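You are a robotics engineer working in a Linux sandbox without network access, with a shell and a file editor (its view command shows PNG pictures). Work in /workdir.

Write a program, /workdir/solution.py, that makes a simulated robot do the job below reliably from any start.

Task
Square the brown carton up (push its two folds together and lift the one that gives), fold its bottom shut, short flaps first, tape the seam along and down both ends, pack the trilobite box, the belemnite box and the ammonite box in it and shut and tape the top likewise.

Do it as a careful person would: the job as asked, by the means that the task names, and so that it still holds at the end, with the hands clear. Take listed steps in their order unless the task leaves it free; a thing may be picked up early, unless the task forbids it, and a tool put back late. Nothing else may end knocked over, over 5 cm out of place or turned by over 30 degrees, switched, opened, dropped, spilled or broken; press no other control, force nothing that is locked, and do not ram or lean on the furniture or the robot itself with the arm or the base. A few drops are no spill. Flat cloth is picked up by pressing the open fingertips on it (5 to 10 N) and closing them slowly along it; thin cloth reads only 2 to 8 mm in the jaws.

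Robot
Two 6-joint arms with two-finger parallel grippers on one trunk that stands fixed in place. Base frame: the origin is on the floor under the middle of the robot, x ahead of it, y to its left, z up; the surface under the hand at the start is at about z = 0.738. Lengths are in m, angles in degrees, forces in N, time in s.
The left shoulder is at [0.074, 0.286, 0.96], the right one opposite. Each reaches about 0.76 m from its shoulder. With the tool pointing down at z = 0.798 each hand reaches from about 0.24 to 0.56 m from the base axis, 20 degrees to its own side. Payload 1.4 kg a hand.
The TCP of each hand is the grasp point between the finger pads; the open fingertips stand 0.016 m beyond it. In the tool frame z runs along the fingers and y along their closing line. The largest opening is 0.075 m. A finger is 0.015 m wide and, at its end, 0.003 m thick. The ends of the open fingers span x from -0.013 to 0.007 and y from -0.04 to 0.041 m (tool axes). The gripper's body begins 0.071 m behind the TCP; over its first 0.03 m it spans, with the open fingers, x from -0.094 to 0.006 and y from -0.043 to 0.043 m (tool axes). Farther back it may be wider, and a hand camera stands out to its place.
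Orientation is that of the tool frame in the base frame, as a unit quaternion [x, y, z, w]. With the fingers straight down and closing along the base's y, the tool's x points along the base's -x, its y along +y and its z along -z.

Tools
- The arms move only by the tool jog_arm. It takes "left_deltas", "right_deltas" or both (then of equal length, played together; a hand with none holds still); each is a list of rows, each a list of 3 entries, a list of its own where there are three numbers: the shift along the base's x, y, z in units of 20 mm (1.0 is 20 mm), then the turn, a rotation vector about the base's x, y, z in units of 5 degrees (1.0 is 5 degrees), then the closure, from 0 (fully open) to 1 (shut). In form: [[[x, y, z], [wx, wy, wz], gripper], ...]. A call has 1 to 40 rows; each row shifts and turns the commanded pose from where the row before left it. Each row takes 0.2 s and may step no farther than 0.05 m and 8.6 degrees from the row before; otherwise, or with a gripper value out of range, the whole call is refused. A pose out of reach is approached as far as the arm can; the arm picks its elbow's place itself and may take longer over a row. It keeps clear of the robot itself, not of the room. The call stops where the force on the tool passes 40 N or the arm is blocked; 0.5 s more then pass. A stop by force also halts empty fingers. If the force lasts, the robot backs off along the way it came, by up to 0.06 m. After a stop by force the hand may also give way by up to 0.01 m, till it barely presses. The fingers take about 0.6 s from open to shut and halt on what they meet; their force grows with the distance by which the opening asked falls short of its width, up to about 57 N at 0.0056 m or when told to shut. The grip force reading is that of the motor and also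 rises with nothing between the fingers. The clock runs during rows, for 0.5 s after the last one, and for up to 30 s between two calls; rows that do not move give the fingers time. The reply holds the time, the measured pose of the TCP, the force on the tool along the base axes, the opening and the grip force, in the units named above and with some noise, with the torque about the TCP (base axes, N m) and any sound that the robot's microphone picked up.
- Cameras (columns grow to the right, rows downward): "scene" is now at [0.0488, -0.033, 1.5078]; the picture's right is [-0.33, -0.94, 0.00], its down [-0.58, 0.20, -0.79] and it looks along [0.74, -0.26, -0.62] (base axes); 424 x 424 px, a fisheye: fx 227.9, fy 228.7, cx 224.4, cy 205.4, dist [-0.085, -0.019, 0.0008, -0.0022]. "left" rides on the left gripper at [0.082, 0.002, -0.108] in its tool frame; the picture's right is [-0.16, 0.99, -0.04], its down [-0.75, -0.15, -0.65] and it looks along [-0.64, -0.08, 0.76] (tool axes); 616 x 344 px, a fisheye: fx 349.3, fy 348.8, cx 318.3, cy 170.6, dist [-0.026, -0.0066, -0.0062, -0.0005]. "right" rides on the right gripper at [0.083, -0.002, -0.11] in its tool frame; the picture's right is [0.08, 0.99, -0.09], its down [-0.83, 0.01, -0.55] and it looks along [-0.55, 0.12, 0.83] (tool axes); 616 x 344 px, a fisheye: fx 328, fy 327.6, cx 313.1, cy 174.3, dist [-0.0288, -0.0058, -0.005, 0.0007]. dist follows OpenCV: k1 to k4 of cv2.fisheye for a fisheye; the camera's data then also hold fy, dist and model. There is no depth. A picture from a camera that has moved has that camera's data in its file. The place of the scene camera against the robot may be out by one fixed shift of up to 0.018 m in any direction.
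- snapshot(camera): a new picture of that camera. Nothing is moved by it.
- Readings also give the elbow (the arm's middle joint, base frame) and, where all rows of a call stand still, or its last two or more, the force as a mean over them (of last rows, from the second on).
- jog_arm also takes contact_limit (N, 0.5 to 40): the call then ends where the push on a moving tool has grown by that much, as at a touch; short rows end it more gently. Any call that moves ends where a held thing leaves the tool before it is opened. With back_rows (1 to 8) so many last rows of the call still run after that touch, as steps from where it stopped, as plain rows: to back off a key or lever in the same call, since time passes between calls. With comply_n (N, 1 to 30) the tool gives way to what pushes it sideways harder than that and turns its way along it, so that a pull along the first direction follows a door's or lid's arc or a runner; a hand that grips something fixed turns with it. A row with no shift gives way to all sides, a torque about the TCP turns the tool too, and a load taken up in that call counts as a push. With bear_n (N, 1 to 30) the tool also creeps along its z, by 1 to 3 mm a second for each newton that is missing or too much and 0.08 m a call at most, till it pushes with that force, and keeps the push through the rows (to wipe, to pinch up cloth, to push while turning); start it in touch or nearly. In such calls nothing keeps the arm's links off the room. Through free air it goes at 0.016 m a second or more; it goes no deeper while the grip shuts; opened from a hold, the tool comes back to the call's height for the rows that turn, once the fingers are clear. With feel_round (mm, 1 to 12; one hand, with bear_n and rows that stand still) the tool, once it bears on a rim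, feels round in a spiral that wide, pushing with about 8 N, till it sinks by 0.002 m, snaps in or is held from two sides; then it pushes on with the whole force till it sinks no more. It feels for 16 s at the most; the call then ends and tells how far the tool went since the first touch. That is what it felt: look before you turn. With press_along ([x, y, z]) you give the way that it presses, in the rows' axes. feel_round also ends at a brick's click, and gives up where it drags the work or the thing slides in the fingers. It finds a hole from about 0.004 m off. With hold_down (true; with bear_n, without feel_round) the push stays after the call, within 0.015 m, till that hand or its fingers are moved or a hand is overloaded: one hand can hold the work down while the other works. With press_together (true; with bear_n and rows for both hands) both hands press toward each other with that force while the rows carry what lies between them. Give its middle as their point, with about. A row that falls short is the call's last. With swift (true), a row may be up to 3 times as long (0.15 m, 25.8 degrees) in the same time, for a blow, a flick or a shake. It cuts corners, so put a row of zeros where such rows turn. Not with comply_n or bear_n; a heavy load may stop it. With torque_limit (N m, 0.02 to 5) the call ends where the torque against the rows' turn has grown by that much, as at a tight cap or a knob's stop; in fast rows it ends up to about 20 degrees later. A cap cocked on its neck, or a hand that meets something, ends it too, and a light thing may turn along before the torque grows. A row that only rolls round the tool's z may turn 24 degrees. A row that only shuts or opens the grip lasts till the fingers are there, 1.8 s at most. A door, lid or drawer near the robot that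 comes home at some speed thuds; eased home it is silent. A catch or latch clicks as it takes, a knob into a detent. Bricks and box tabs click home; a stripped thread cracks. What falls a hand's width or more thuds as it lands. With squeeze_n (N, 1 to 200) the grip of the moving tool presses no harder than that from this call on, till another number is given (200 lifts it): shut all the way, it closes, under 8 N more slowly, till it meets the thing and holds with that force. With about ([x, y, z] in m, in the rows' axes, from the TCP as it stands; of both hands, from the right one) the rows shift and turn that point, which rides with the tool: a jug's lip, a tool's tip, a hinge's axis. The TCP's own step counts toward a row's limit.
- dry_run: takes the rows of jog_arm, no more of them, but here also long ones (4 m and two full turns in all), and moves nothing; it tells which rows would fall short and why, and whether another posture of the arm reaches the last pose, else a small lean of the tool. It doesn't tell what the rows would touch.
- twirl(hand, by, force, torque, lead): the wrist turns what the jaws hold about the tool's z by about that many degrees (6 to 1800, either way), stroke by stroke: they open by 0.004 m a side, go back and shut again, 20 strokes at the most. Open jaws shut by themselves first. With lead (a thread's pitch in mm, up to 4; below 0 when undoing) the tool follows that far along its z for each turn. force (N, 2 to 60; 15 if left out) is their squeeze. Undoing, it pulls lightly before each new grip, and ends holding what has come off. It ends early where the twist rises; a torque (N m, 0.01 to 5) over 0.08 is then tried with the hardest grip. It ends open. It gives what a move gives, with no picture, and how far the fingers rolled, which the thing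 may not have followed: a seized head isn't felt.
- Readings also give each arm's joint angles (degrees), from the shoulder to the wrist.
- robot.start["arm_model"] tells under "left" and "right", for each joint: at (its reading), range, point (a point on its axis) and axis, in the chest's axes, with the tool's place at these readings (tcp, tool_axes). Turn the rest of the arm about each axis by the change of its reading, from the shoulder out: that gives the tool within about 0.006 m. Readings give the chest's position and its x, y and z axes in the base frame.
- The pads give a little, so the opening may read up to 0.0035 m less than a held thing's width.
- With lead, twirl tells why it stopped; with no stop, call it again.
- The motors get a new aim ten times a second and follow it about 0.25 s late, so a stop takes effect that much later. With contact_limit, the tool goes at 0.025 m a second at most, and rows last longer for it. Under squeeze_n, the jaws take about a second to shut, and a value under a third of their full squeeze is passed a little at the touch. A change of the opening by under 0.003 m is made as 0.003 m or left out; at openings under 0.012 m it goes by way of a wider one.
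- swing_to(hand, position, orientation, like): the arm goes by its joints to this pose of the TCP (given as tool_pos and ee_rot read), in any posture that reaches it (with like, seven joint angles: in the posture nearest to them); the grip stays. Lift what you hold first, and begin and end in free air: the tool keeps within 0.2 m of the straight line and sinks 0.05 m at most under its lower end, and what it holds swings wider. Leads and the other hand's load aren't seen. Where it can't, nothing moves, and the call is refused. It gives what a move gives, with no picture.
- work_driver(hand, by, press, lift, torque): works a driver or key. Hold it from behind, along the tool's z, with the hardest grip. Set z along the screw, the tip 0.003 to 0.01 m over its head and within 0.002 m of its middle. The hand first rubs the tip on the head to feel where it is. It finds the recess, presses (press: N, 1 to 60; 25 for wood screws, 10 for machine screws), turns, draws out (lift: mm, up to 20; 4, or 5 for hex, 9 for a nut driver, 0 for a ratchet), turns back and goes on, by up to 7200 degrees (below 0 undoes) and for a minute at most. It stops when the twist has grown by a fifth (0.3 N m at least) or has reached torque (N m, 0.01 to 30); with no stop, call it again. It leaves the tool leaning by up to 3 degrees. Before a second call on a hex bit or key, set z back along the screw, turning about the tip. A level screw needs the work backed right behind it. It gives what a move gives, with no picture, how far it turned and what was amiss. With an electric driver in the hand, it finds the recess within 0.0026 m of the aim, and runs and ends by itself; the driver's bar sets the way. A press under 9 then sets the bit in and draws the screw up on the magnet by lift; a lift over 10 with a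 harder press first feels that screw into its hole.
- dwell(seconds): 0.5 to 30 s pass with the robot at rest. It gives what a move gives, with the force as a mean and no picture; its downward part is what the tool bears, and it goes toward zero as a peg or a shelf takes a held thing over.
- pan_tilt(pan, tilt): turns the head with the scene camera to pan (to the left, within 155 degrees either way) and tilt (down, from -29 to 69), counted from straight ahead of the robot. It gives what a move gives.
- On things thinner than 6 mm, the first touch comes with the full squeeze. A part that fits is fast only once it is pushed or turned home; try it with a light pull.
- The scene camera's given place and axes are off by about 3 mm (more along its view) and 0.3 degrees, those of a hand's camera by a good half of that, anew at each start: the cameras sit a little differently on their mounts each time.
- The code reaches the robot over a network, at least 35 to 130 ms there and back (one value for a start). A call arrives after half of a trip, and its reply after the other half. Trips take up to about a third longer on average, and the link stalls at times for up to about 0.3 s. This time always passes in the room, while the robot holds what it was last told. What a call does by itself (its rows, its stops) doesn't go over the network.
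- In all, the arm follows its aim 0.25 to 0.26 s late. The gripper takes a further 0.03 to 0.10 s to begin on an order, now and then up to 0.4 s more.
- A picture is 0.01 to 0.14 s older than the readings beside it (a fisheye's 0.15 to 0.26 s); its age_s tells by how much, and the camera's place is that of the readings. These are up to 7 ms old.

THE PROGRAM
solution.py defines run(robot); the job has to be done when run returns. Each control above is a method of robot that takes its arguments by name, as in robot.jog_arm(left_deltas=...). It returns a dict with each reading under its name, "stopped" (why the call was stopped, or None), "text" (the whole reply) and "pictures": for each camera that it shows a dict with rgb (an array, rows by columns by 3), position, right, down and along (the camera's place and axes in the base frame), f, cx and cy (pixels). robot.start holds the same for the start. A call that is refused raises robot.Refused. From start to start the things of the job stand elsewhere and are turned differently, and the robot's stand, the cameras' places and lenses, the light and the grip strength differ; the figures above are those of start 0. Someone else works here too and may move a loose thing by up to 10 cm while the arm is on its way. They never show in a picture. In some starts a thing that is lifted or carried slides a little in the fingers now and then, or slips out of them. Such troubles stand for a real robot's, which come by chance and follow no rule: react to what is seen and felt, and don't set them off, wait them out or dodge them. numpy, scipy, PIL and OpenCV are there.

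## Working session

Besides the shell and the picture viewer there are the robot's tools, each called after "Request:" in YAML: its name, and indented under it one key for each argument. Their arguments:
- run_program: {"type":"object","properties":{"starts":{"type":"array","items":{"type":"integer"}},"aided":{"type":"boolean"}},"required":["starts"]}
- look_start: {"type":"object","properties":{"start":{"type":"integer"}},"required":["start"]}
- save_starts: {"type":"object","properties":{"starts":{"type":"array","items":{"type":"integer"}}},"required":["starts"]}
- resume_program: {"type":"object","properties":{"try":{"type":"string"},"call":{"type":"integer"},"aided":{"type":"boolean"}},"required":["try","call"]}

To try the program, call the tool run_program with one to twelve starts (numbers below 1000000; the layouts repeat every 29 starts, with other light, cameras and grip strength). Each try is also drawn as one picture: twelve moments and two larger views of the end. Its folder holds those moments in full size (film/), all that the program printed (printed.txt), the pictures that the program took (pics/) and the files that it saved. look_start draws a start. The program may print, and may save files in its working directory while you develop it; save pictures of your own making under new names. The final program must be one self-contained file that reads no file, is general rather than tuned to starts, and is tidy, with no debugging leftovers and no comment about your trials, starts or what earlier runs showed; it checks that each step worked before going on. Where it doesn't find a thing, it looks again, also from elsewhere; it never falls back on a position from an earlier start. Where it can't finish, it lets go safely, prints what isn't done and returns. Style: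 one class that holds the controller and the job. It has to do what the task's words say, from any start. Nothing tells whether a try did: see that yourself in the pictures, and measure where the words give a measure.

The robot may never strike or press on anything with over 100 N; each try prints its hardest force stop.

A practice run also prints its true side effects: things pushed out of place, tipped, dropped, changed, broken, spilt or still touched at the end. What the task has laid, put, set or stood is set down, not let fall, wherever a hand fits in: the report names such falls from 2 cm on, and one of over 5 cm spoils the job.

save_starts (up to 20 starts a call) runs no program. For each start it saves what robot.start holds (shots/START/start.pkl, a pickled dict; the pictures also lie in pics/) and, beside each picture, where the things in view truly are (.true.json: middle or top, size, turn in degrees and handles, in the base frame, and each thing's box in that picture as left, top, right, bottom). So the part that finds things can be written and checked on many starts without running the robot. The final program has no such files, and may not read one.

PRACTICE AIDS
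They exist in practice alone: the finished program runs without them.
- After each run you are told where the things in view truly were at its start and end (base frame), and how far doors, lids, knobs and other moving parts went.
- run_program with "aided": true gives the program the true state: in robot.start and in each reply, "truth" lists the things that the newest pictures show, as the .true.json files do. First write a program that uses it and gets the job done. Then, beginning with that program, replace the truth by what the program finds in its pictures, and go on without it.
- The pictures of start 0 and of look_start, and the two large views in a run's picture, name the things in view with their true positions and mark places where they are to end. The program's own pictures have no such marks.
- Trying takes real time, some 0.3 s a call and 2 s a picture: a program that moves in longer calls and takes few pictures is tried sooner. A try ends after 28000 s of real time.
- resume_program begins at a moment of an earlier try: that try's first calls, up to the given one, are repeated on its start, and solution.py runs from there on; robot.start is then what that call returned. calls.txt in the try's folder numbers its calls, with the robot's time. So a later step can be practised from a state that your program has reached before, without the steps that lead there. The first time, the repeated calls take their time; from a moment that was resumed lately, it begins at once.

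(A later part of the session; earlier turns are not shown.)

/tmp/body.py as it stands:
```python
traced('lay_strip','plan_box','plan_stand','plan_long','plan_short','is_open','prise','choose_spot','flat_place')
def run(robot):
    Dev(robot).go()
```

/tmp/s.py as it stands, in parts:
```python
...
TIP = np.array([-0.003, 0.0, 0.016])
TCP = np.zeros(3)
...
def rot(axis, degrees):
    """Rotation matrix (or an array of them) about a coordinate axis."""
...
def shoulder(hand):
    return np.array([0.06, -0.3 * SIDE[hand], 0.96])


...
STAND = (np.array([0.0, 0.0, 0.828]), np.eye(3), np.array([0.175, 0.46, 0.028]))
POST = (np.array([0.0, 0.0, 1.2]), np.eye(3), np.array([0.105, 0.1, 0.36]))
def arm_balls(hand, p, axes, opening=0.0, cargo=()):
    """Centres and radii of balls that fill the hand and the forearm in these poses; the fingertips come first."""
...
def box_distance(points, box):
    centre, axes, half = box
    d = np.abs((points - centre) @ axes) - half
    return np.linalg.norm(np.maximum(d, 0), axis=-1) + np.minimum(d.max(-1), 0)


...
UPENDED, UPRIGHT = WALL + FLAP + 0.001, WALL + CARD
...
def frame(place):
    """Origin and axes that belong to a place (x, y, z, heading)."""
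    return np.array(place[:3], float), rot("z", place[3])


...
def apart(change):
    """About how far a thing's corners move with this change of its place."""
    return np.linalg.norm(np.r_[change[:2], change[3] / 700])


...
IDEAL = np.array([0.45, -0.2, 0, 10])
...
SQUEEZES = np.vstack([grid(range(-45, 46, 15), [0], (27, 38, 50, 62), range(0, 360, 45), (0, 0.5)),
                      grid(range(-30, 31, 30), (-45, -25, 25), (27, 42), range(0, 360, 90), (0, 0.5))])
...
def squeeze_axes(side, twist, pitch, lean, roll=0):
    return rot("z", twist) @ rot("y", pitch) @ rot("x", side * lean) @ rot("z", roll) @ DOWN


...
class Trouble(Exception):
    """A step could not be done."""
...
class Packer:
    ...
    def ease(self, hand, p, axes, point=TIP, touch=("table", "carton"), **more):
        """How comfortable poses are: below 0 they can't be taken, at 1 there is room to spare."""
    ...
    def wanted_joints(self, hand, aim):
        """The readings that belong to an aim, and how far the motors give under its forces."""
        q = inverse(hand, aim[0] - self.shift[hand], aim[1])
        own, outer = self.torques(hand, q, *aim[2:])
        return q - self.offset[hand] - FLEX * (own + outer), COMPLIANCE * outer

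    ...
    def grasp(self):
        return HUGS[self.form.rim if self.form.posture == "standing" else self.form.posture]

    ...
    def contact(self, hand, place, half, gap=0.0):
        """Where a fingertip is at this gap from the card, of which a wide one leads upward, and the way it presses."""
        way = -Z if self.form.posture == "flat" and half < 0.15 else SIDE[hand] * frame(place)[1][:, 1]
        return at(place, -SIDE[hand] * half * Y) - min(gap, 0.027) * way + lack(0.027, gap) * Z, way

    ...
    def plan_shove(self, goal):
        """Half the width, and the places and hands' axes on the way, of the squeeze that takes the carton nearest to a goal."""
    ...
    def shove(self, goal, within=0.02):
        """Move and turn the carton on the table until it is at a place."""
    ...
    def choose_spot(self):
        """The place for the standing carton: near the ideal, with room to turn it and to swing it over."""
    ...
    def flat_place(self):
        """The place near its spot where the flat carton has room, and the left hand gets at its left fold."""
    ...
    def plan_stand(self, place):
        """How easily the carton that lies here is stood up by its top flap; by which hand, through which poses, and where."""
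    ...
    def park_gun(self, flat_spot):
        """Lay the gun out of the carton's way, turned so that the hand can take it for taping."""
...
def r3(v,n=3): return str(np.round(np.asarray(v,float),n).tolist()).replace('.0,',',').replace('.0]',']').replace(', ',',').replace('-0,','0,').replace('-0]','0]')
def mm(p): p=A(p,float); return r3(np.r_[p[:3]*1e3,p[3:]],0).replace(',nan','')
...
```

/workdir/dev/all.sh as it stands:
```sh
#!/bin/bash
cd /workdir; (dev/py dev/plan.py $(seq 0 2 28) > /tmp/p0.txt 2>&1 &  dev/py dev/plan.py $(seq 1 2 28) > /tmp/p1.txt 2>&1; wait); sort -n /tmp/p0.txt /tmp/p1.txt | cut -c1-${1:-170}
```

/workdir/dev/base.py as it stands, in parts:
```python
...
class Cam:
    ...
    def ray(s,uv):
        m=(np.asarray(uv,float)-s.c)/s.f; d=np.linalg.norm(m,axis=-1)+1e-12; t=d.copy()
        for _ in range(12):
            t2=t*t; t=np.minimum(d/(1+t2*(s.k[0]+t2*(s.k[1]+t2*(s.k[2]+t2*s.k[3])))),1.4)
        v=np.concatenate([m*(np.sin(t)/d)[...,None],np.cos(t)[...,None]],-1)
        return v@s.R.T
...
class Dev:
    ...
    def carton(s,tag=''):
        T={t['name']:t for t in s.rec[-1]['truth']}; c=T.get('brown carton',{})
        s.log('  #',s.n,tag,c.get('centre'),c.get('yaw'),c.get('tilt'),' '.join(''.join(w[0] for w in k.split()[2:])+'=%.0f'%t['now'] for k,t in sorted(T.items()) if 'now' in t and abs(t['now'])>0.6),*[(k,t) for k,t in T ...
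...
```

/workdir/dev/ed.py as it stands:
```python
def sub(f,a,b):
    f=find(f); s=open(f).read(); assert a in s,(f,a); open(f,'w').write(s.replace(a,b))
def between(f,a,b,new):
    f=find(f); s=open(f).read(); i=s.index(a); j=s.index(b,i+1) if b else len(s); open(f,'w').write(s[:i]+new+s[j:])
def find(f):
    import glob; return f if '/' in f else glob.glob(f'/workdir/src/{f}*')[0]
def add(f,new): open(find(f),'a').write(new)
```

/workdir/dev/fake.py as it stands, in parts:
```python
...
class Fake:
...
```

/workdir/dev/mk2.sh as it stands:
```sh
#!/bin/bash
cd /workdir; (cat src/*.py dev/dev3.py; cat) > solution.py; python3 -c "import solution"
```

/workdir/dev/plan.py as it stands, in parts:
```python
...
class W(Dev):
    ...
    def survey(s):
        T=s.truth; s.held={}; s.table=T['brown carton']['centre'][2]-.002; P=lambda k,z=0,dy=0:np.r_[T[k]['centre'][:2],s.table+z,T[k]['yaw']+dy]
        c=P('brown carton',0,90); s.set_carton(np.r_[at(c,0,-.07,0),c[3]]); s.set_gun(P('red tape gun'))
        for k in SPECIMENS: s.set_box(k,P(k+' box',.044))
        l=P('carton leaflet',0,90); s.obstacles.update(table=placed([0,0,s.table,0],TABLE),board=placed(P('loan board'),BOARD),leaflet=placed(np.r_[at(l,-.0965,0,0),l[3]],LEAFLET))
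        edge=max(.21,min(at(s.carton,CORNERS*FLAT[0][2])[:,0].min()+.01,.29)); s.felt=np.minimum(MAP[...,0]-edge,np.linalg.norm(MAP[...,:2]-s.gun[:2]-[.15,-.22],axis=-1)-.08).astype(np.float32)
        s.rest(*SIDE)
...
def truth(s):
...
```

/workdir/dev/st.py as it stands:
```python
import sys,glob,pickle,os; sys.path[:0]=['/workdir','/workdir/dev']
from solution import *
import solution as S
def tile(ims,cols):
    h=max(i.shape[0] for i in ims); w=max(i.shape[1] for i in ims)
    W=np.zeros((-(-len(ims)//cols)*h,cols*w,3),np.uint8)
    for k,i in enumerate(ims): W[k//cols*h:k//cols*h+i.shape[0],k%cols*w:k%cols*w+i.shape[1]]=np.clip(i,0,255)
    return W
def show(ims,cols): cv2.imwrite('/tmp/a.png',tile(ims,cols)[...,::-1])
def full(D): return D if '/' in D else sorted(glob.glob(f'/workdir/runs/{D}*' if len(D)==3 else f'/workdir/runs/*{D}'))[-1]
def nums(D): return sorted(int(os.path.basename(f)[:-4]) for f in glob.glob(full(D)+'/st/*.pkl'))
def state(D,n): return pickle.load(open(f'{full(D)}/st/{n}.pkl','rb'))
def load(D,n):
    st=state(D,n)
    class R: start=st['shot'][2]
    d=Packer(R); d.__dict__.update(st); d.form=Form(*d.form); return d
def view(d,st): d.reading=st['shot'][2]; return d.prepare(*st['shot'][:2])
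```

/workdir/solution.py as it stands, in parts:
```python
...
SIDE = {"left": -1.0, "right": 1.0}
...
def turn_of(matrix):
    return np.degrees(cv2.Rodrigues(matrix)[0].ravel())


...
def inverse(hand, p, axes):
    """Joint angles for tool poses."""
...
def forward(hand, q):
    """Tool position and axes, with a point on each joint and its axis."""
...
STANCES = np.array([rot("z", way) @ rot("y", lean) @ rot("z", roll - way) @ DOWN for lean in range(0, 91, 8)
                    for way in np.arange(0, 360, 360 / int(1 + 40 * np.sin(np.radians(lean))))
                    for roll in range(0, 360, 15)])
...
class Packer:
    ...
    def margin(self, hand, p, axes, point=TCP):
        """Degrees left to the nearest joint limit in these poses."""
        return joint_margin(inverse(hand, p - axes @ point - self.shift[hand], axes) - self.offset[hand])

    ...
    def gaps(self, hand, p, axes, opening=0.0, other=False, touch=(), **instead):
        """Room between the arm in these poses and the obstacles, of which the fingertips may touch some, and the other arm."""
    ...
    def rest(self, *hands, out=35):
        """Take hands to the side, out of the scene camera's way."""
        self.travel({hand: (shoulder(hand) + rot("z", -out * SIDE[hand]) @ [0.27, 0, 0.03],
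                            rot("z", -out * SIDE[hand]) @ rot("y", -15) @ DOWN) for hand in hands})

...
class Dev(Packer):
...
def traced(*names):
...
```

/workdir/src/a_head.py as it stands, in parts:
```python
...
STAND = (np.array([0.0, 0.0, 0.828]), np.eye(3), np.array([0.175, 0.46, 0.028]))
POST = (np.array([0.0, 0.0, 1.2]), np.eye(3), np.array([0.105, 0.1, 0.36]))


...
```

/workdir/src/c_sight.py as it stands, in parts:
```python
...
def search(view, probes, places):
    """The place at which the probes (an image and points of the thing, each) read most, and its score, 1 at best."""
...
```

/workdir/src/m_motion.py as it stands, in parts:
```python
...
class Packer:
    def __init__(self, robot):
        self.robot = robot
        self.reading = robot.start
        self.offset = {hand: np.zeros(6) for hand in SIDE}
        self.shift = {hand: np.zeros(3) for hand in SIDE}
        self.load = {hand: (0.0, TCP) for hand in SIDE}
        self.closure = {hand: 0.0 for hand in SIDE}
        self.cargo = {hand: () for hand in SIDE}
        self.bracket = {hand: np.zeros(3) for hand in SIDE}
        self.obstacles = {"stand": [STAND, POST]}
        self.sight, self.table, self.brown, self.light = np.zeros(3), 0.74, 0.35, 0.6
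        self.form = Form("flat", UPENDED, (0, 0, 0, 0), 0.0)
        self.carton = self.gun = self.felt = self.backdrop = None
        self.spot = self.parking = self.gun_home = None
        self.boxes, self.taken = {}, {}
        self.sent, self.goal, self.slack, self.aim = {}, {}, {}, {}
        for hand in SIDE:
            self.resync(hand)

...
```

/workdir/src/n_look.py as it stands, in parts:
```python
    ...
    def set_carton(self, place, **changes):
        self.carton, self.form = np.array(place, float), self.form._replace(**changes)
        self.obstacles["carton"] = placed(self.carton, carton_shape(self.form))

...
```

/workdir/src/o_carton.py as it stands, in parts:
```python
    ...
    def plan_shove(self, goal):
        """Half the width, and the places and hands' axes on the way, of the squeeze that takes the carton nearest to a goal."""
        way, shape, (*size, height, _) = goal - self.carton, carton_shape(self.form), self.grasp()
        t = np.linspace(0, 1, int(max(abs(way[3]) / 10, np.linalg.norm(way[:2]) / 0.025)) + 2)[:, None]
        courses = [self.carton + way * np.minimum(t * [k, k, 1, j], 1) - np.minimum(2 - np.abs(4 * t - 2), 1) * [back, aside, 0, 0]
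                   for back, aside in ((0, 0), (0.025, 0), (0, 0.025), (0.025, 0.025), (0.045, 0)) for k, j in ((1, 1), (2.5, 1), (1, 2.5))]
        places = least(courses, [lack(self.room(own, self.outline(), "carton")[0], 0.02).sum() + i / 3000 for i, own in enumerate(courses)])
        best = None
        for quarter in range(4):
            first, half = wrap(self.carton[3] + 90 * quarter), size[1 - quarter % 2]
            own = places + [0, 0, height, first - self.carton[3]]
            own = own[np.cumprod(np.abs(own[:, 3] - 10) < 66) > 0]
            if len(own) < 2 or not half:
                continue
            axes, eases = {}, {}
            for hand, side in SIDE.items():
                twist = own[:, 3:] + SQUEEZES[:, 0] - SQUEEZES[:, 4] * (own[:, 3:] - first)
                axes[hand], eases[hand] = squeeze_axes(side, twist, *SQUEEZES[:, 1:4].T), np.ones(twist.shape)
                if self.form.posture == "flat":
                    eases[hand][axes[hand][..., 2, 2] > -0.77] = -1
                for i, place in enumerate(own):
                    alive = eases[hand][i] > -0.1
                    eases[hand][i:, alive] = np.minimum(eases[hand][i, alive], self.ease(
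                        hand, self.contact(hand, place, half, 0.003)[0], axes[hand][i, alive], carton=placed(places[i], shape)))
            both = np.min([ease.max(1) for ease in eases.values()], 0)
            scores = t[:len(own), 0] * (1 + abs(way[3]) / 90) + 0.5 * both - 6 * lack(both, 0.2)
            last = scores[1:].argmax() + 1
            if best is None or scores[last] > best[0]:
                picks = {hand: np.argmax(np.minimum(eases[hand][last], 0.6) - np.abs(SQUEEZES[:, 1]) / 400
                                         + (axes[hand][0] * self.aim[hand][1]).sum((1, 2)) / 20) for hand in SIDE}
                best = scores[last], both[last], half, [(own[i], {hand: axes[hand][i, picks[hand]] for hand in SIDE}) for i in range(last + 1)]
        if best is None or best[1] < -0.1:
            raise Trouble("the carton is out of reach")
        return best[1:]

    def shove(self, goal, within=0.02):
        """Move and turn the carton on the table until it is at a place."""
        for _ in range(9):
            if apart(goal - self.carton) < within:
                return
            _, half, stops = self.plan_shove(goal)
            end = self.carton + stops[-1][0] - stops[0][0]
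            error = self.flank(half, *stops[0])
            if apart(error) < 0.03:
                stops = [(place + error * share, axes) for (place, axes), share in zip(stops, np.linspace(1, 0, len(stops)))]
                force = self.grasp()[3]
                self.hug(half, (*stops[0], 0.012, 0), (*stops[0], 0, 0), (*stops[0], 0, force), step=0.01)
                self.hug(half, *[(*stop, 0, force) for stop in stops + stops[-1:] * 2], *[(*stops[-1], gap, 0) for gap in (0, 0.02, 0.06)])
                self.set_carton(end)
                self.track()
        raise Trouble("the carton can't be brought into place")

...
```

```bash
cd /workdir && tail -16 runs/079_start2035/log.txt | cut -c1-250; cat dev/plan.py; grep -h "meet the robot" runs/*/log.txt | cut -c1-200 | tail -12; nproc
```

```text
54 t108 overbend<square_up r [395,-222,845] e[-3,-27,21] F[1,4,-17] w0 q[12,28,98,53,90,14] 
56 t126 overbend<square_up r [387,-319,879] e[-3,2,-6] F[0,-1,2] w0 q[-16,28,94,64,64,-14]  C=[398,-210,816,-5,0] lw=93
57 t128 overbend<square_up r [390,-322,940] e[0,-1,-5] w0 q[-16,26,83,77,64,-15]  C=[398,-212,817,-5,0] lw=92
  # 58 scene 
  seen [400,-215] -6 moved 5  q0.98 err[1,-3]-1
  # 59 scene 
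== 3 turning its bottom up call 59
! plan_stand (0.0584 right ([291,-264,892] z[0.79,-0.43,-0.44]x[-0.4,-0.9,0.16]) [400,-240,742,10]) 0.9s
60 t130 travel<rest l [277,454,989] e[-4,-1,-1] w0 q[-38,-11,108,62,89,-1] 
  SWING 62 right None
62 t135 travel<stand_up r [264,-262,908] e[3,1,23] w41 q[58,-4,143,49,144,-2] right hand out of reach,:row 18 (row 18: the arm would meet the robot's body; short b
63 t136 travel<stand_up r [265,-259,948] e[3,3,1] w41 q[58,-10,137,60,144,-3] 
  SWING 65 right None
65 t138 travel<stand_up r [264,-258,919] e[4,5,35] w41 q[61,-5,143,51,147,-2] right hand out of reach,:row 3 (row 3: the arm would meet the robot's body; short by 
66 t139 travel<stand_up r [264,-257,960] e[1,2,1] w41 q[61,-11,137,62,147,-2] 
TROUBLE the arm's way is blocked
"""plan.py starts : whole job on a kinematic fake with a world that follows the plan"""
from fake import *
from solution import *
class W(Dev):
    def look(s,camera='scene'): return None
    def track(s,*a): return 0
    def is_open(s,v): return True
    def stripe(s,*a): return np.ones(11)*(s.step!=6)
    def find_gun(s): return 0
    def miss(s,*a,**k): return np.zeros(3)
    def peek(s,*a): pass
    def width(s,h): return max(Dev.width(s,h),s.held.get(h,0),.002) if hasattr(s,'held') else .075
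    def pick_up(s,h,name,w,*a): s.held[h]=np.mean(w); return Dev.pick_up(s,h,name,w,*a)
    def let_go(s,h,o): Dev.let_go(s,h,o); s.held[h]=0
    def spot_boxes(s,*a): return {k:(v,.06) for k,v in s.boxes.items()}
    def note(s,*a):
        if isinstance(a[0],str) and a[0] in SIDE: s.E.append((s.step,'over'+a[0][0],a[1]))
    def pose(s,h,point=TCP): return s.aimed(h,point) if h in s.aim else Dev.pose(s,h,point)
    def recognise(s,*g): s.set_carton(g[-1][0],**g[-1][1]._asdict()); return len(g)-1
    def survey(s):
        T=s.truth; s.held={}; s.table=T['brown carton']['centre'][2]-.002; P=lambda k,z=0,dy=0:np.r_[T[k]['centre'][:2],s.table+z,T[k]['yaw']+dy]
        c=P('brown carton',0,90); s.set_carton(np.r_[at(c,0,-.07,0),c[3]]); s.set_gun(P('red tape gun'))
        for k in SPECIMENS: s.set_box(k,P(k+' box',.044))
        l=P('carton leaflet',0,90); s.obstacles.update(table=placed([0,0,s.table,0],TABLE),board=placed(P('loan board'),BOARD),leaflet=placed(np.r_[at(l,-.0965,0,0),l[3]],LEAFLET))
        edge=max(.21,min(at(s.carton,CORNERS*FLAT[0][2])[:,0].min()+.01,.29)); s.felt=np.minimum(MAP[...,0]-edge,np.linalg.norm(MAP[...,:2]-s.gun[:2]-[.15,-.22],axis=-1)-.08).astype(np.float32)
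        s.rest(*SIDE)
for n,i in (('plan_shove',0),('stance',1),('plan_box',0),('plan_stand',0)):
    def mk(n,i):
        def wrapped(s,*a,**k):
            r=getattr(Dev,n)(s,*a,**k); s.E.append((s.step,n.replace('plan_','')[:5]+(a[0][0] if n=='stance' else a[0][0] if n in('plan_short','plan_long') else r[1][0]+'R'*(r[3] is not None) if n=='plan_box' else r[1][0] if n=='plan_stand' else ''),r[i])); return r
        setattr(W,n,wrapped)
    mk(n,i)
def truth(s):
    st,T=shot(s)
    for o in range(1001,1021):
        if o%29==s: T={**shot(o)[1],**T}
    for D in glob.glob(f'/workdir/runs/*_start*/st'):
        if int(D.split('start')[1][:-3])%29==s and any(k not in T for k in('red tape gun','loan board','carton leaflet')):
            for f in glob.glob(D+'/1?.pkl')[:3]: T={**pickle.load(open(f,'rb'))['truth'],**T}
    c=T['brown carton']['centre']; B=A([T[k+' box']['centre'][:2] for k in SPECIMENS])
    T.setdefault('red tape gun',dict(centre=[c[0]+.03,c[1]-.38],yaw=0)); T.setdefault('carton leaflet',dict(centre=[c[0]+.34,c[1]-.08],yaw=-90)); T.setdefault('loan board',dict(centre=B.mean(0),yaw=heading(np.linalg.svd(B-B.mean(0))[2][1])))
    return st,{k:dict(v,name=k) for k,v in T.items()}
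if __name__=='__main__':
  for s in map(int,sys.argv[1:]):
    try: F=Fake(*truth(s))
    except KeyError: continue
    os.makedirs(f'/tmp/fake/{s}',exist_ok=True); os.chdir(f'/tmp/fake/{s}'); d=W(F); d.E=[]; t=time.process_time(); err=''
    try:
        for d.step,(name,f) in enumerate(d.steps()):
            if not any(w in name for w in os.environ.get('SKIP','').split()): d.log('==',name); f()
    except Trouble as e: err=f'{name}: {e}'
    import re; near={}
    for l in open('log.txt'):
        for k,v in re.findall(r"'(\w:[^']*)': (-\d+)",l):
            k=l.split()[2].split('<')[-1][:7]+k[:5]
            if int(v)<-6 and 'pick_up' not in k and k!='packl:boa': near[k]=min(near.get(k,0),int(v))
    print(s,mm(d.spot[[0,1]]),'t%.0f+%.0f'%(d.reading['t'],time.process_time()-t),'sh%d R%d'%(sum(e[1]=='shove' for e in d.E),sum('R' in e[1] for e in d.E)),*[f'{i}{n}{e:.2f}' for i,n,e in d.E if e<.12 and 'box' not in n or 'stand' in n and e<.15],*[f'{k}{v}' for k,v in near.items()],err,flush=True)
30 t20 l [287,-68,758] e[4,-11,5] F[-2,1,0] w0 q[51,32,125,-11,80,72] | r [391,-408,760] e[2,-3,-3] F[4,-2,-2] w0 q[-28,48,89,55,62,-46] left hand out of reach, :row 6 (row 6: the arm would meet the r
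31 t21 l [286,-67,757] e[-2,3,10] F[-3,1,0] w0 q[51,32,125,-11,79,72] | r [390,-408,756] e[1,-7,5] F[2,-2,0] w0 q[-28,48,90,54,63,-46] left hand out of reach, :row 1 (row 1: the arm would meet the rob
32 t22 l [285,-66,756] e[-2,4,11] F[-2,2,0] w0 q[51,32,125,-10,79,72] | r [389,-406,754] e[1,-5,3] F[-1,2,1] w0 q[-28,49,91,54,62,-46] left hand out of reach, :row 1 (row 1: the arm would meet the rob
33 t22 l [285,-66,756] e[-2,4,11] F[-2,2,0] w0 q[51,32,125,-10,79,72] | r [383,-394,751] e[-3,-1,0] F[0,-1,1] w0 q[-27,49,92,54,61,-45] left hand out of reach, :row 1 (row 1: the arm would meet the ro
36 t23 l [286,-67,757] e[-1,3,12] F[-3,2,1] w0 q[51,32,125,-10,79,72] | r [371,-378,754] e[-15,15,-8] F[1,-3,1] w0 q[-27,49,93,56,60,-44] left hand out of reach, :row 1 (row 1: the arm would meet the 
38 t43 l [334,-109,755] e[0,0,0] F[0,0,2] w0 q[61,49,89,25,98,-57] | r [298,-372,755] e[-4,2,5] F[-1,0,2] w0 q[-37,27,130,26,62,-12] right hand out of reach,:row 6 (row 6: the arm would meet the robot
98 t198 travel<stand_up r [238,-296,916] e[-29,-36,25] w45 q[46,-7,137,63,130,2] right hand out of reach,:row 20 (row 20: the arm would meet the robot's body; short b
100 t200 travel<stand_up r [258,-281,947] e[-9,-21,56] w45 q[56,-5,136,66,143,8] right hand out of reach,:row 4 (row 4: the arm would meet the robot's body; short by 
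172 t350 hug<shove l [364,-132,883] e[13,18,28] F[0,0,0] w0 q[39,35,99,5,55,65] | r [193,-338,866] e[-29,-27,11] F[0,0,0] w0 q[-68,8,140,63,50,-40] right hand out of reach,:row 2 (row 2: the arm would
173 t351 hug<shove l [352,-143,865] e[-77,-51,10] w0 q[41,38,99,3,56,66] | r [193,-339,866] e[-257,-11,10] w0 q[-68,8,140,63,50,-40] right hand out of reach,:row 1 (row 1: the arm would meet the robot
62 t135 travel<stand_up r [264,-262,908] e[3,1,23] w41 q[58,-4,143,49,144,-2] right hand out of reach,:row 18 (row 18: the arm would meet the robot's body; short b
65 t138 travel<stand_up r [264,-258,919] e[4,5,35] w41 q[61,-5,143,51,147,-2] right hand out of reach,:row 3 (row 3: the arm would meet the robot's body; short by 
2
```

```bash
cd /workdir && cp /tmp/body.py /tmp/body_full.py 2>/dev/null; sed -n '/^traced(/,$p' solution.py > dev/body_full.py; dev/mk2.sh <<'E'
traced()
def run(robot):
    d=Dev(robot); rng=np.random.default_rng(1); out=[]
    d.rest(*SIDE); d.rest('left',out=80)
    h='right'
    while len(out)<150:
        p=rng.uniform([.17,-.6,.76],[.36,-.02,.95]); ax=STANCES[rng.integers(len(STANCES))]
        P=p+np.arange(.12,-.001,-.004)[:,None]*Z; AX=np.array([ax]*len(P))
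        if d.margin(h,P,AX).min()<3: continue
        g=d.gaps(h,P,AX,.075)['stand']
        if not(g[-1]<-.004 and g[0]>.045): continue
        q0=inverse(h,*d.sent[h]); q1=inverse(h,P[0],ax); way=[forward(h,q0+(q1-q0)*t)[:2] for t in np.arange(1,8)/8]
        way=[(a+.1*Z*np.sin(np.pi*(i+1)/8),b) for i,(a,b) in enumerate(way)]+[(a,ax) for a in P]
        rows=[]; a0,b0=d.sent[h]
        for a,b in way: rows.append([((a-a0)/.02).tolist(),(turn_of(b@b0.T)/5).tolist(),0.]); a0,b0=a,b
        try: r=robot.dry_run(right_deltas=rows)
        except robot.Refused as e: print(e); continue
        out.append((way,r['text']))
    pickle.dump(out,open('dry.pkl','wb'))
E
```

```text
(no output)
```

Request:
run_program:
  starts: [17]
  aided: true

```text
start 17: the program ran to its end; ended at 18 s after 152 calls; force stops 0; side effects: none; picture: runs/080_start17/film.png
truly, at the start (base frame, m): brown carton middle [0.4, -0.171, 0.749], turned -100.0 degrees; trilobite box middle [0.297, 0.035, 0.773], turned 91.0 degrees; brown carton inside top [0.361, -0.163, 0.821], turned -100.0 degrees; belemnite box middle [0.461, 0.043, 0.773], turned -99.0 degrees; ammonite box middle [0.377, 0.035, 0.773], turned 169.0 degrees; brown carton front bottom flap middle [0.32, -0.156, 0.749], turned to 0.0 degrees (shut 90.0, open 0.0); brown carton left bottom flap middle [0.329, -0.127, 0.755], turned to 0.0 degrees (shut 90.0, open 0.0); brown carton back bottom flap middle [0.295, -0.294, 0.758], turned to 0.0 degrees (shut 90.0, open 0.0); brown carton left wall middle [0.405, -0.141, 0.755], turned to 2.0 degrees (shut 90.0, open 0.0); brown carton back wall middle [0.375, -0.308, 0.758], turned to 178.0 degrees (shut 90.0, open 0.0); brown carton front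 top flap middle [0.48, -0.185, 0.749], turned to 0.0 degrees (shut 90.0, open 0.0); brown carton left top flap middle [0.481, -0.155, 0.755], turned to 0.0 degrees (shut 90.0, open 0.0); brown carton back top flap middle [0.455, -0.323, 0.758], turned to 0.0 degrees (shut 90.0, open 0.0); loan board middle [0.377, 0.035, 0.753], turned 90.0 degrees; carton leaflet middle [0.721, -0.25, 0.88], turned -82.0 degrees; red tape gun middle [0.407, -0.552, 0.776], turned -6.0 degrees
truly, at the end (base frame, m): brown carton middle [0.4, -0.171, 0.749], turned -100.0 degrees; trilobite box middle [0.297, 0.035, 0.773], turned 91.0 degrees; brown carton inside top [0.361, -0.163, 0.821], turned -100.0 degrees; belemnite box middle [0.461, 0.043, 0.773], turned -99.0 degrees; ammonite box middle [0.377, 0.035, 0.773], turned 169.0 degrees; brown carton back bottom flap middle [0.295, -0.294, 0.758], turned to 0.0 degrees (shut 90.0, open 0.0); red tape gun middle [0.407, -0.552, 0.776], turned -6.0 degrees; brown carton back wall middle [0.375, -0.308, 0.758], turned to 178.0 degrees (shut 90.0, open 0.0); brown carton back top flap middle [0.455, -0.323, 0.758], turned to 0.0 degrees (shut 90.0, open 0.0); brown carton front bottom flap middle [0.32, -0.156, 0.749], turned to 0.0 degrees (shut 90.0, open 0.0); brown carton left bottom flap middle [0.329, -0.127, 0.755], turned to 0.0 degrees (shut 90.0, open 0.0); brown carton left wall middle [0.405, -0.141, 0.755], turned to 2.0 degrees (shut 90.0, open 0.0); brown carton front top flap middle [0.48, -0.185, 0.749], turned to 0.0 degrees (shut 90.0, open 0.0); brown carton left top flap middle [0.481, -0.155, 0.755], turned to 0.0 degrees (shut 90.0, open 0.0)
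truly, parts that move: brown carton front bottom flap turns from 90 (shut) to 0 (open) degrees: 0 at the start, 0 to 0 on the way, 0 at the end; brown carton left bottom flap turns from 90 (shut) to 0 (open) degrees: 0 at the start, 0 to 0 on the way, 0 at the end; brown carton back bottom flap turns from 90 (shut) to 0 (open) degrees: 0 at the start, 0 to 0 on the way, 0 at the end; brown carton left wall turns from 90 (shut) to 0 (open) degrees: 2 at the start, 2 to 2 on the way, 2 at the end; brown carton back wall turns from 90 (shut) to 0 (open) degrees: 178 at the start, 178 to 178 on the way, 178 at the end; brown carton front top flap turns from 90 (shut) to 0 (open) degrees: 0 at the start, 0 to 0 on the way, 0 at the end; brown carton left top flap turns from 90 (shut) to 0 (open) degrees: 0 at the start, 0 to 0 on the way, 0 at the end; brown carton back top flap turns from 90 (shut) to 0 (open) degrees: 0 at the start, 0 to 0 on the way, 0 at the end
```

```bash
cd /workdir && dev/mk2.sh < dev/body_full.py; dev/py - <<'E'
from st import *
import re,collections
O=pickle.load(open('runs/080_start17/dry.pkl','rb'))
c=collections.Counter(re.sub(r'[\d.]+','#',t)[:200] for w,t in O)
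for k,v in c.most_common(6): print(v,k)
print(O[0][1][:500])
E
```

```text
35 every row is in reach
6 right hand would fall short: row #, # (row #: joint # at its end (# is at the shoulder); short by # m and # degrees; another posture of the arm reaches the last pose)
5 right hand would fall short: row #, #, #, # (row #: joint # at its end (# is at the shoulder); short by # m and # degrees; another posture of the arm reaches the last pose)
4 right hand would fall short: row #, #, #, # (row #: the arm would meet the robot's body; short by # m and # degrees; no clear posture reaches the last pose from here; it does with the tool turned by [
4 right hand would fall short: row #, #, #, #, #, #, #, #, #, #, #, #, #, #, #, #, #, #, #, #, #, #, #, #, #, #, #, #, #, #, # (row #: the arm would meet the robot's body; short by # m and # degrees; no
4 right hand would fall short: row #, #, #, #, #, #, #, #, #, #, #, #, #, # (row #: the arm would meet the robot's body; short by # m and # degrees; no clear posture reaches the last pose from here; it 
right hand would fall short: row 3, 4, 5 (row 3: joint 4 at its end (1 is at the shoulder); short by 0.013 m and 4.0 degrees; no clear posture reaches the last pose from here)
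```

```bash
cd /workdir && cat > dev/t_dry.py <<'E'
from st import *
import re,collections
O=pickle.load(open('runs/080_start17/dry.pkl','rb')); res=[]; free=[]
for w,t in O:
    m=re.search(r'row ([\d, ]+) \(row (\d+): ([^;]*)',t)
    rows=list(map(int,m[1].split(','))) if m else []
    if not rows or rows[-1]!=len(w): free.append(w[-1]); continue
    k=len(w)
    while k-1 in rows: k-=1
    if k<=8 or ('meet' not in m[3] and int(m[2])==k): continue
    res.append((w[k-1][0]+.002*Z,w[k-1][1])); free.append(w[k-2])
if __name__=='__main__':
  out=[]
  for p,ax in res:
    c,r=arm_balls('right',p,ax,.075); g=box_distance(c,STAND)-r; i=g.argmin(); out.append((i,round(g[i]*1e3),mm(c[i]),r3(inverse('right',p,ax),0)))
  for o in sorted(out): print(*o,end='; ')
  print(len(r))
E
dev/py dev/t_dry.py
```

```text
0 -12 [158,-444,847] [-46,-28,153,39,86,-105]; 0 0 [158,-187,859] [17,20,128,63,63,-50]; 0 0 [160,-383,859] [9,4,144,54,124,-44]; 0 0 [161,-264,859] [47,1,140,59,104,-55]; 0 1 [165,-416,860] [-16,-22,150,47,105,-92]; 0 2 [160,-289,861] [28,-7,143,59,98,-61]; 0 3 [140,-243,862] [50,-9,142,59,100,-39]; 0 24 [153,-221,883] [41,-11,136,66,102,-3]; 0 75 [193,-334,931] [53,-35,149,73,146,-3]; 1 -9 [162,-348,850] [-21,-19,148,51,90,39]; 1 -7 [171,-226,851] [-8,-25,156,45,66,68]; 1 -3 [172,-424,856] [-93,-8,151,40,42,25]; 1 0 [156,-390,859] [-20,22,125,68,111,62]; 1 1 [152,-94,860] [30,16,132,47,53,85]; 1 1 [160,-330,860] [-32,24,126,70,84,56]; 1 10 [181,-202,867] [-1,14,133,67,43,-16]; 1 49 [164,-376,908] [-59,-17,135,73,60,-17]; 2 -5 [173,-360,847] [-55,-21,151,49,58,-84]; 2 2 [144,-219,861] [9,1,140,57,63,-55]; 2 2 [158,-81,861] [34,10,132,38,50,-26]; 2 51 [180,-211,909] [20,-30,139,63,93,19]; 2 94 [228,-402,937] [10,-9,132,76,152,52]; 3 2 [178,-223,860] [1,-22,150,46,58,18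]; 3 5 [146,-389,864] [-8,-30,153,57,130,96]; 3 93 [167,-250,952] [-19,-34,135,78,50,-4]; 4 14 [187,-415,872] [-78,-9,148,61,65,67]; 5 -7 [170,-357,855] [-63,-15,154,45,58,41]; 5 -3 [178,-120,857] [25,29,124,57,40,41]; 5 3 [171,-449,865] [-77,-17,150,36,51,16]; 6 -10 [169,-440,852] [-84,-10,152,32,42,-81]; 9 -8 [177,-438,856] [-77,11,140,41,60,100]; 11 -11 [174,-395,854] [-24,-27,161,28,117,92]; 12 -8 [164,-454,858] [-15,19,146,26,154,-38]; 13 -13 [172,-235,844] [13,3,145,47,95,103]; 13 -12 [150,-458,844] [-49,-10,152,24,119,83]; 13 -9 [176,-247,848] [13,-19,157,31,78,44]; 13 3 [175,-436,869] [-77,-7,147,51,35,-53]; 14 -7 [181,-181,851] [41,17,134,45,87,-95]; 15 -17 [158,-446,852] [-62,-5,150,27,67,59]; 15 -8 [178,-411,860] [-54,-1,147,32,74,96]; 15 -4 [177,-253,864] [-2,-6,154,36,66,102]; 16 -8 [180,-218,857] [23,-11,155,29,67,-96]; 17 -6 [171,-467,836] [-80,2,159,-4,47,64]; 19 -9 [179,-269,857] [-34,7,159,25,35,35]; 19 2 [180,-336,870] [-41,-5,151,40,50,17]; 20 -10 [177,-332,856] [-4,16,143,42,115,-104]; 20 -8 [179,-281,857] [36,25,141,57,144,-62]; 20 -6 [173,-423,862] [-24,18,139,42,144,-90]; 20 -4 [170,-157,864] [38,-7,154,14,76,-110]; 20 -3 [160,-193,865] [49,-7,151,32,114,-87]; 20 -1 [150,-331,867] [29,-7,162,43,152,-64]; 20 1 [170,-218,869] [47,10,140,58,131,-47]; 21 -11 [173,-316,857] [-16,24,138,51,66,97]; 21 -9 [174,-326,859] [-19,16,141,51,60,78]; 21 -5 [156,-430,863] [-56,10,139,38,76,108]; 21 -3 [166,-396,865] [-51,12,140,44,62,95]; 21 0 [170,-324,868] [-29,-21,160,36,50,78]; 21 1 [171,-320,869] [-45,1,154,53,30,44]; 21 1 [76,-422,869] [-91,6,144,51,56,68]; 21 3 [149,-196,871] [21,7,149,35,43,107]; 24 -6 [183,-317,860] [-29,-3,161,42,36,111]; 24 -4 [173,-333,867] [18,34,145,62,159,-58]; 24 -3 [171,-413,868] [-64,-6,159,35,34,112]; 33 -12 [173,-479,845] [-57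,44,158,-61,34,84]; 37 -14 [177,-368,859] [-35,25,134,31,26,-27]; 37 -14 [179,-333,855] [-31,-4,156,10,126,38]; 37 -7 [170,-153,867] [26,22,147,-18,51,37]; 37 -7 [177,-365,867] [-29,39,125,49,32,-32]; 37 -6 [170,-203,868] [0,16,165,-42,49,46]; 37 -5 [169,-379,869] [-60,3,157,-17,44,16]; 37 -4 [118,-422,870] [-45,-4,148,39,42,-61]; 37 -3 [161,-406,871] [-28,21,133,48,46,-52]; 37 -2 [155,-314,872] [-16,10,150,11,68,1]; 37 -2 [161,-400,872] [-56,-4,154,-7,72,10]; 37 -2 [96,-412,872] [-90,14,148,5,43,5]; 37 0 [105,-428,874] [-80,33,125,60,13,-51]; 37 19 [53,-403,893] [-98,-7,145,52,18,-60]; 38 -20 [137,-275,854] [36,40,137,44,167,39]; 38 -18 [175,-409,854] [-15,12,159,-35,129,-31]; 38 -14 [179,-219,855] [40,12,140,30,162,42]; 38 -13 [144,-411,861] [-31,10,154,-16,139,-15]; 38 -13 [149,-229,861] [40,16,143,25,146,26]; 38 -13 [175,-392,861] [-20,-6,163,-30,133,-13]; 38 -12 [152,-252,862] [40,-9,161,-7,126,-1]; 38 -7 [164,-162,867] [55,-10,158,-22,109,0]; 40 -20 [138,-478,865] [-66,54,149,-68,26,113]; 40 -10 [147,-467,886] [-63,48,152,-72,45,80]; 45
```

```bash
cd /workdir && dev/py - <<'E'
from st import *
for h,q,w in (('right',[58,-4,143,49,144,-2],.041),('right',[61,-5,143,51,147,-2],.041),('right',[46,-7,137,63,130,2],.045),('right',[56,-5,136,66,143,8],.045),('right',[-68,8,140,63,50,-40],0),('right',[-37,27,130,26,62,-12],0),('left',[51,32,125,-11,80,72],0)):
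    p,ax=forward(h,np.array(q,float))[:2]
    for o in (w,.075):
        c,r=arm_balls(h,p,ax,o); g=box_distance(c,STAND)-r; i=g.argmin(); print(i,round(g[i]*1e3),mm(c[i]),end=' | ')
    print(mm(p))
d=load('079_start2035',59); print(d.offset,d.shift)
e,h,poses,goal=d.plan_stand(d.carton); p,ax=poses[0]; p=p-.045*frame(d.carton)[1][:,0]
print(e,h,mm(p),d.gaps(h,p,ax,.04)['stand'],r3(d.wanted_joints(h,(p,ax,TCP,TIP))[0],0))
E
```

```text
18 53 [205,-222,914] | 18 36 [196,-219,901] | [249,-253,915]
18 60 [203,-221,923] | 18 43 [194,-219,909] | [249,-249,927]
2 54 [211,-281,900] | 2 40 [201,-275,890] | [223,-283,923]
18 80 [198,-230,946] | 12 66 [201,-239,928] | [238,-267,949]
3 7 [177,-348,866] | 3 -17 [161,-367,838] | [175,-357,875]
37 -4 [180,-402,869] | 37 -4 [180,-402,869] | [291,-386,771]
38 -1 [165,-34,873] | 38 -1 [165,-34,873] | [275,-77,783]
{'left': array([ 0.26854395, -0.29923143,  0.28996402,  3.61190352,  0.52530169,
       -1.28113385]), 'right': array([-0.33408043, -0.26985223,  0.07253287,  0.10091634, -0.04722088,
        0.84224975])} {'left': array([ 0.01940639, -0.00057826,  0.00524748]), 'right': array([ 0.00451856, -0.00040132,  0.00366249])}
0.058417689742974496 right [247,-259,892] 0.009981466058243758 [66,0,154,34,154,-2]
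```

```bash
cd /workdir && dev/py - <<'E'
from t_dry import *
res+=[forward('right',np.array(q,float))[:2] for q in ([58,-4,143,49,144,-2],[61,-5,143,51,147,-2],[46,-7,137,63,130,2],[56,-5,136,66,143,8])]
def near(p,ax):
    c,r=arm_balls('right',p,ax,.075); c,r=c[:-5],r[:-5]; q=inverse('right',p,ax); s=shoulder('right')
    L=(c-s)@rot('z',q[0]); g=np.hypot(np.hypot(*L[:,:2].T),np.maximum(L[:,2],0))-r; i=g.argmin()
    u=rot('y',q[1])[:,2]; M=L-.02*X; t=np.clip(M@u,0,.264); g2=np.linalg.norm(M-t[:,None]*u,axis=1)-r; j=g2.argmin()
    return round(g[i]*1e3),i,mm(L[i]),round(g2[j]*1e3),j,round(t[j]*1e3)
for p,ax in res:
    c,r=arm_balls('right',p,ax,.075)
    if (box_distance(c,STAND)-r).min()>.006: print(*near(p,ax))
print('free'); N=[near(*f) for f in free]
for n in sorted(N)[:5]+sorted(N,key=lambda n:n[3])[:5]: print(*n)
E
```

```text
65 37 [32,34,69] 38 37 54
73 37 [42,-16,80] 25 38 79
74 38 [91,10,-57] 74 38 0
75 38 [55,-8,75] 31 38 67
68 15 [76,28,-56] 70 17 0
78 37 [87,4,39] 38 37 54
73 30 [60,-58,27] 22 38 98
63 37 [73,4,33] 40 37 25
91 37 [-3,17,107] 26 37 102
62 38 [63,-35,33] 40 38 30
63 38 [60,-37,41] 39 38 37
73 38 [60,-20,65] 34 38 60
77 38 [62,-21,68] 35 38 64
free
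54 37 [35,52,35] 41 37 27
54 38 [70,-20,-49] 54 38 0
57 37 [49,53,19] 43 37 16
57 37 [53,52,16] 45 37 5
63 38 [77,-25,-104] 91 37 0
73 30 [60,-58,29] 22 38 99
75 37 [42,-16,82] 26 38 81
92 19 [92,40,30] 27 37 104
77 38 [55,-8,77] 31 38 69
79 37 [87,4,41] 38 37 56
```

```bash
cd /workdir && dev/py - <<'E'
from ed import *
sub('a_','''POST = (np.array([0.0, 0.0, 1.2]), np.eye(3), np.array([0.105, 0.1, 0.36]))
''','''BODY = [STAND, (1.2 * Z, np.eye(3), np.array([0.105, 0.1, 0.36]))] + [
    (shoulder(hand), np.eye(3), np.array([0.052, 0.052, 0.09])) for hand in SIDE]
''')
sub('m_','{"stand": [STAND, POST]}','{"stand": BODY}')
E
dev/re; time SKIP=packing dev/all.sh 150 | awk 'NF>5'
```

```text
0 [450,-200] t637+13 sh8 R0 3standr-0.25 
5 [410,-220] t632+14 sh8 R0 3standr-0.17 3standl0.08 3standr-0.18 3standr0.14 
6 [430,-260] t227+3 sh1 R0 3standr0.05 taping the bottom: the carton is out of reach
16 [400,-210] t628+14 sh8 R0 3standr-0.62 3standl-0.71 3standr-0.35 
19 [420,-220] t631+13 sh8 R0 3standr-0.07 3standl0.04 3standr0.09 
22 [450,-250] t630+7 sh8 R0 put_gunr:tab-11 
real	1m55.491s
user	3m43.175s
sys	0m2.321s
```

```bash
cd /workdir && cat > dev/t_turn.py <<'E'
from plan import *
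import collections
def setup(s):
    F=Fake(*truth(s)); os.makedirs(f'/tmp/fake/t',exist_ok=True); os.chdir(f'/tmp/fake/t'); d=W(F); d.E=[]; d.step=0; d.survey(); d.spot=d.choose_spot(); d.park_gun(d.flat_place()); return d
def turn(d,start,rim):
    d.set_carton(start,posture='standing',rim=rim,flaps=(90,)*4,skew=0); o=[]
    for i in range(9):
        if apart(d.spot-d.carton)<.02: break
        try: e,half,stops=Packer.plan_shove(d,d.spot)
        except Trouble: o.append('X'); break
        d.set_carton(d.carton+stops[-1][0]-stops[0][0]); o.append(f'{mm(d.carton[:2])}{d.carton[3]:.0f}/{e:.2f}')
    return o
if __name__=='__main__':
  for s in map(int,sys.argv[1:]):
    d=setup(s); print(s,mm(d.spot),'gun',mm(d.gun),'leaf',mm(d.obstacles['leaflet'][0][0]),'board',mm(d.obstacles['board'][0][0]))
    for rim in (UPENDED,UPRIGHT): print('  ',*turn(d,d.spot-[0,0,0,180],rim))
E
dev/py dev/t_turn.py 6 22 17; cut -d' ' -f1,2 /tmp/p0.txt /tmp/p1.txt | sort -n | tr '\n' ' '
```

```text
6 [430,-260,742,10] gun [314,-697,742,10] leaf [641,-355,837] board [347,-5,749]
   [402,-260]-142/0.51 [418,-260]-56/0.40 [419,-260]-47/0.27 [430,-260]10/0.42
   [385,-260]-113/0.48 [420,-260]-18/0.25 [430,-260]10/1.00
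22 [450,-250,747,10] gun [397,-678,747,20] leaf [840,-348,842] board [593,9,754]
   [429,-250]-132/0.73 [442,-250]-47/0.99 [450,-250]10/0.30
   [425,-250]-113/0.65 [444,-250]-18/0.37 [450,-250]10/1.00
17 [450,-210,747,10] gun [417,-642,747,20] leaf [724,-250,842] board [377,35,754]
   [450,-210]-123/0.44 [450,-210]-28/0.41 [450,-210]10/1.00
   [450,-210]-113/0.62 [450,-210]-18/0.37 [450,-210]10/1.00
0 [450,-200] 1 [450,-200] 2 [450,-200] 3 [450,-200] 4 [450,-200] 5 [410,-220] 6 [430,-260] 7 [450,-200] 8 [450,-200] 9 [450,-210] 10 [450,-220] 11 [450,-200] 12 [450,-260] 13 [450,-200] 14 [450,-200] 15 [430,-260] 16 [400,-210] 17 [450,-210] 18 [450,-200] 19 [420,-220] 21 [450,-210] 22 [450,-250] 23 [450,-200] 24 [450,-200] 25 [450,-200] 26 [450,-200] 27 [450,-200] 28 [450,-200] 
```

```bash
cd /workdir && cat > dev/t_turn2.py <<'E'
from t_turn import *
for s in map(int,sys.argv[1:]):
    d=setup(s); print(s,mm(d.spot[:2]),'leaf',mm(d.obstacles['leaflet'][0][0][:2]))
    for rim in (UPENDED,):
      d.set_carton(d.spot,posture='standing',rim=rim,flaps=(90,)*4,skew=0); *size,height,_=d.grasp()
      for q in (0,1):
        for hand,side in SIDE.items():
          o=[]
          for first in range(-65,70,10):
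            pl=d.spot*[1,1,1,0]+[0,0,height,first]; d.set_carton(pl-[0,0,height,90*q])
            ax=squeeze_axes(side,first+SQUEEZES[:,0],*SQUEEZES[:,1:4].T)
            o.append(d.ease(hand,d.contact(hand,pl,size[1-q],.003)[0],ax).max())
          print(' ',q,hand[0],' '.join('%5.2f'%v for v in o))
E
dev/py dev/t_turn2.py 6 15 12 16
```

```text
6 [430,-260] leaf [641,-355]
  0 l -0.84  0.27  1.00  1.00  1.00  1.00  1.00  1.00  1.00  1.00  1.00  1.00  1.00  0.42
  0 r  1.00  1.00  1.00  1.00  1.00  1.00  1.00  1.00  1.00  0.75  0.27 -0.39 -0.86 -1.18
  1 l -0.09  0.27  0.91  1.00  1.00  1.00  1.00  1.00  1.00  1.00  1.00  1.00  1.00  0.76
  1 r  1.00  1.00  1.00  1.00  1.00  1.00  1.00  1.00  1.00  1.00  0.37  0.09 -0.46 -0.62
15 [430,-260] leaf [808,-316]
  0 l -0.84  0.27  1.00  1.00  1.00  1.00  1.00  1.00  1.00  1.00  1.00  1.00  1.00  0.41
  0 r  1.00  1.00  1.00  1.00  1.00  1.00  1.00  1.00  1.00  1.00  1.00  0.71  0.27 -0.33
  1 l -0.10  0.27  0.86  1.00  1.00  1.00  1.00  1.00  1.00  1.00  1.00  1.00  1.00  0.78
  1 r  1.00  1.00  1.00  1.00  1.00  1.00  1.00  1.00  1.00  1.00  1.00  0.86  0.33 -0.04
12 [450,-260] leaf [842,-315]
  0 l -0.84  0.27  0.30  1.00  1.00  1.00  1.00  1.00  1.00  1.00  1.00  1.00  1.00  0.73
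  0 r  1.00  1.00  1.00  1.00  1.00  1.00  1.00  1.00  1.00  1.00  1.00  0.36  0.17 -0.62
  1 l -0.84  0.27  0.75  1.00  1.00  1.00  1.00  1.00  1.00  1.00  1.00  1.00  1.00  1.00
  1 r  1.00  1.00  1.00  1.00  1.00  1.00  1.00  1.00  1.00  1.00  1.00  0.71  0.27 -0.33
16 [400,-210] leaf [613,-110]
  0 l -0.44  0.09  0.27  0.87  1.00  1.00  1.00  1.00  1.00  1.00  1.00  1.00  1.00  0.40
  0 r  1.00  1.00  1.00  1.00  1.00  1.00  1.00  1.00  1.00  1.00  1.00  1.00  0.71  0.06
  1 l -0.33  0.27  0.65  1.00  1.00  1.00  1.00  1.00  1.00  1.00  1.00  1.00  1.00  0.77
  1 r  1.00  1.00  1.00  1.00  1.00  1.00  1.00  1.00  1.00  1.00  1.00  1.00  0.86  0.37
```

```bash
cd /workdir && dev/py - <<'E'
from ed import *
sub('o_','np.abs(own[:, 3] - 10) < 66','np.abs(own[:, 3] - 5) < 68')
sub('o_','''        best = None
        for quarter''','''        best = -np.inf, -1, None, None
        for quarter''')
sub('o_','if best is None or scores[last] > best[0]:','if scores[last] > best[0]:')
sub('o_','''        if best is None or best[1] < -0.1:
            raise Trouble("the carton is out of reach")
        return best[1:]''','''        return best[1:]''')
sub('o_','''"""Half the width, and the places and hands' axes on the way, of the squeeze that takes the carton nearest to a goal."""''','''"""The squeeze that takes the carton nearest to a goal: its ease, half its width, the places and hands' axes on the way."""''')
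sub('o_','''            _, half, stops = self.plan_shove(goal)
''','''            for target in (goal, self.carton - [0.03, 0, 0, 0], (self.carton + IDEAL + [0, 0, self.table, self.carton[3] - IDEAL[3]]) / 2):
                ease, half, stops = self.plan_shove(target)
                if ease > -0.1:
                    break
            else:
                raise Trouble("the carton is out of reach")
''')
sub('o_','''        for _ in range(9):
            if apart(goal''','''        for _ in range(12):
            if apart(goal''')
E
dev/re; cat > dev/t_turn3.py <<'E'
from t_turn import *
rng=np.random.default_rng(0)
for s in map(int,sys.argv[1:]):
    d=setup(s); o=[]
    d.flank=lambda *a:np.zeros(4); d.hug=lambda *a,**k:0
    d.track=lambda: d.set_carton(d.carton+rng.normal(0,[.007,.007,0,4]))
    for k in range(8):
        d.set_carton(d.spot-[0,0,0,180]+rng.normal(0,[.012,.012,0,10]),posture='standing',rim=UPENDED,flaps=(90,)*4,skew=0); d.E=[]
        try: d.shove(d.spot); o.append('%d/%.2f'%(len(d.E),min(e[2] for e in d.E)))
        except Trouble as e: o.append('X'+mm(d.carton))
    print(s,*o)
E
dev/py dev/t_turn3.py 6 15 > /tmp/o1 & dev/py dev/t_turn3.py 12 16 5; wait; cat /tmp/o1
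```

```text
12 3/0.16 3/0.15 3/0.81 5/0.21 3/0.16 3/0.41 4/0.27 3/0.15
16 3/0.59 3/0.67 3/0.62 3/0.21 3/0.47 3/0.09 3/0.69 3/0.37
5 3/0.66 3/0.55 3/0.76 3/0.77 3/0.71 3/0.58 3/0.58 3/0.55
6 4/0.27 4/0.20 4/0.16 5/0.21 3/0.45 5/0.17 4/0.27 5/0.24
15 4/0.27 3/0.33 3/0.69 4/0.14 3/0.31 3/0.25 4/0.16 4/0.41
```

```bash
cd /workdir && dev/py - <<'E'
from ed import *
sub('o_','(self.carton + IDEAL + [0, 0, self.table, self.carton[3] - IDEAL[3]]) / 2','np.r_[(self.carton + IDEAL)[:2] / 2, self.carton[2:]]')
E
dev/re; tail -3 solution.py
```

```text
traced('lay_strip','plan_box','plan_stand','plan_long','plan_short','is_open','prise','choose_spot','flat_place')
def run(robot):
    Dev(robot).go()
```

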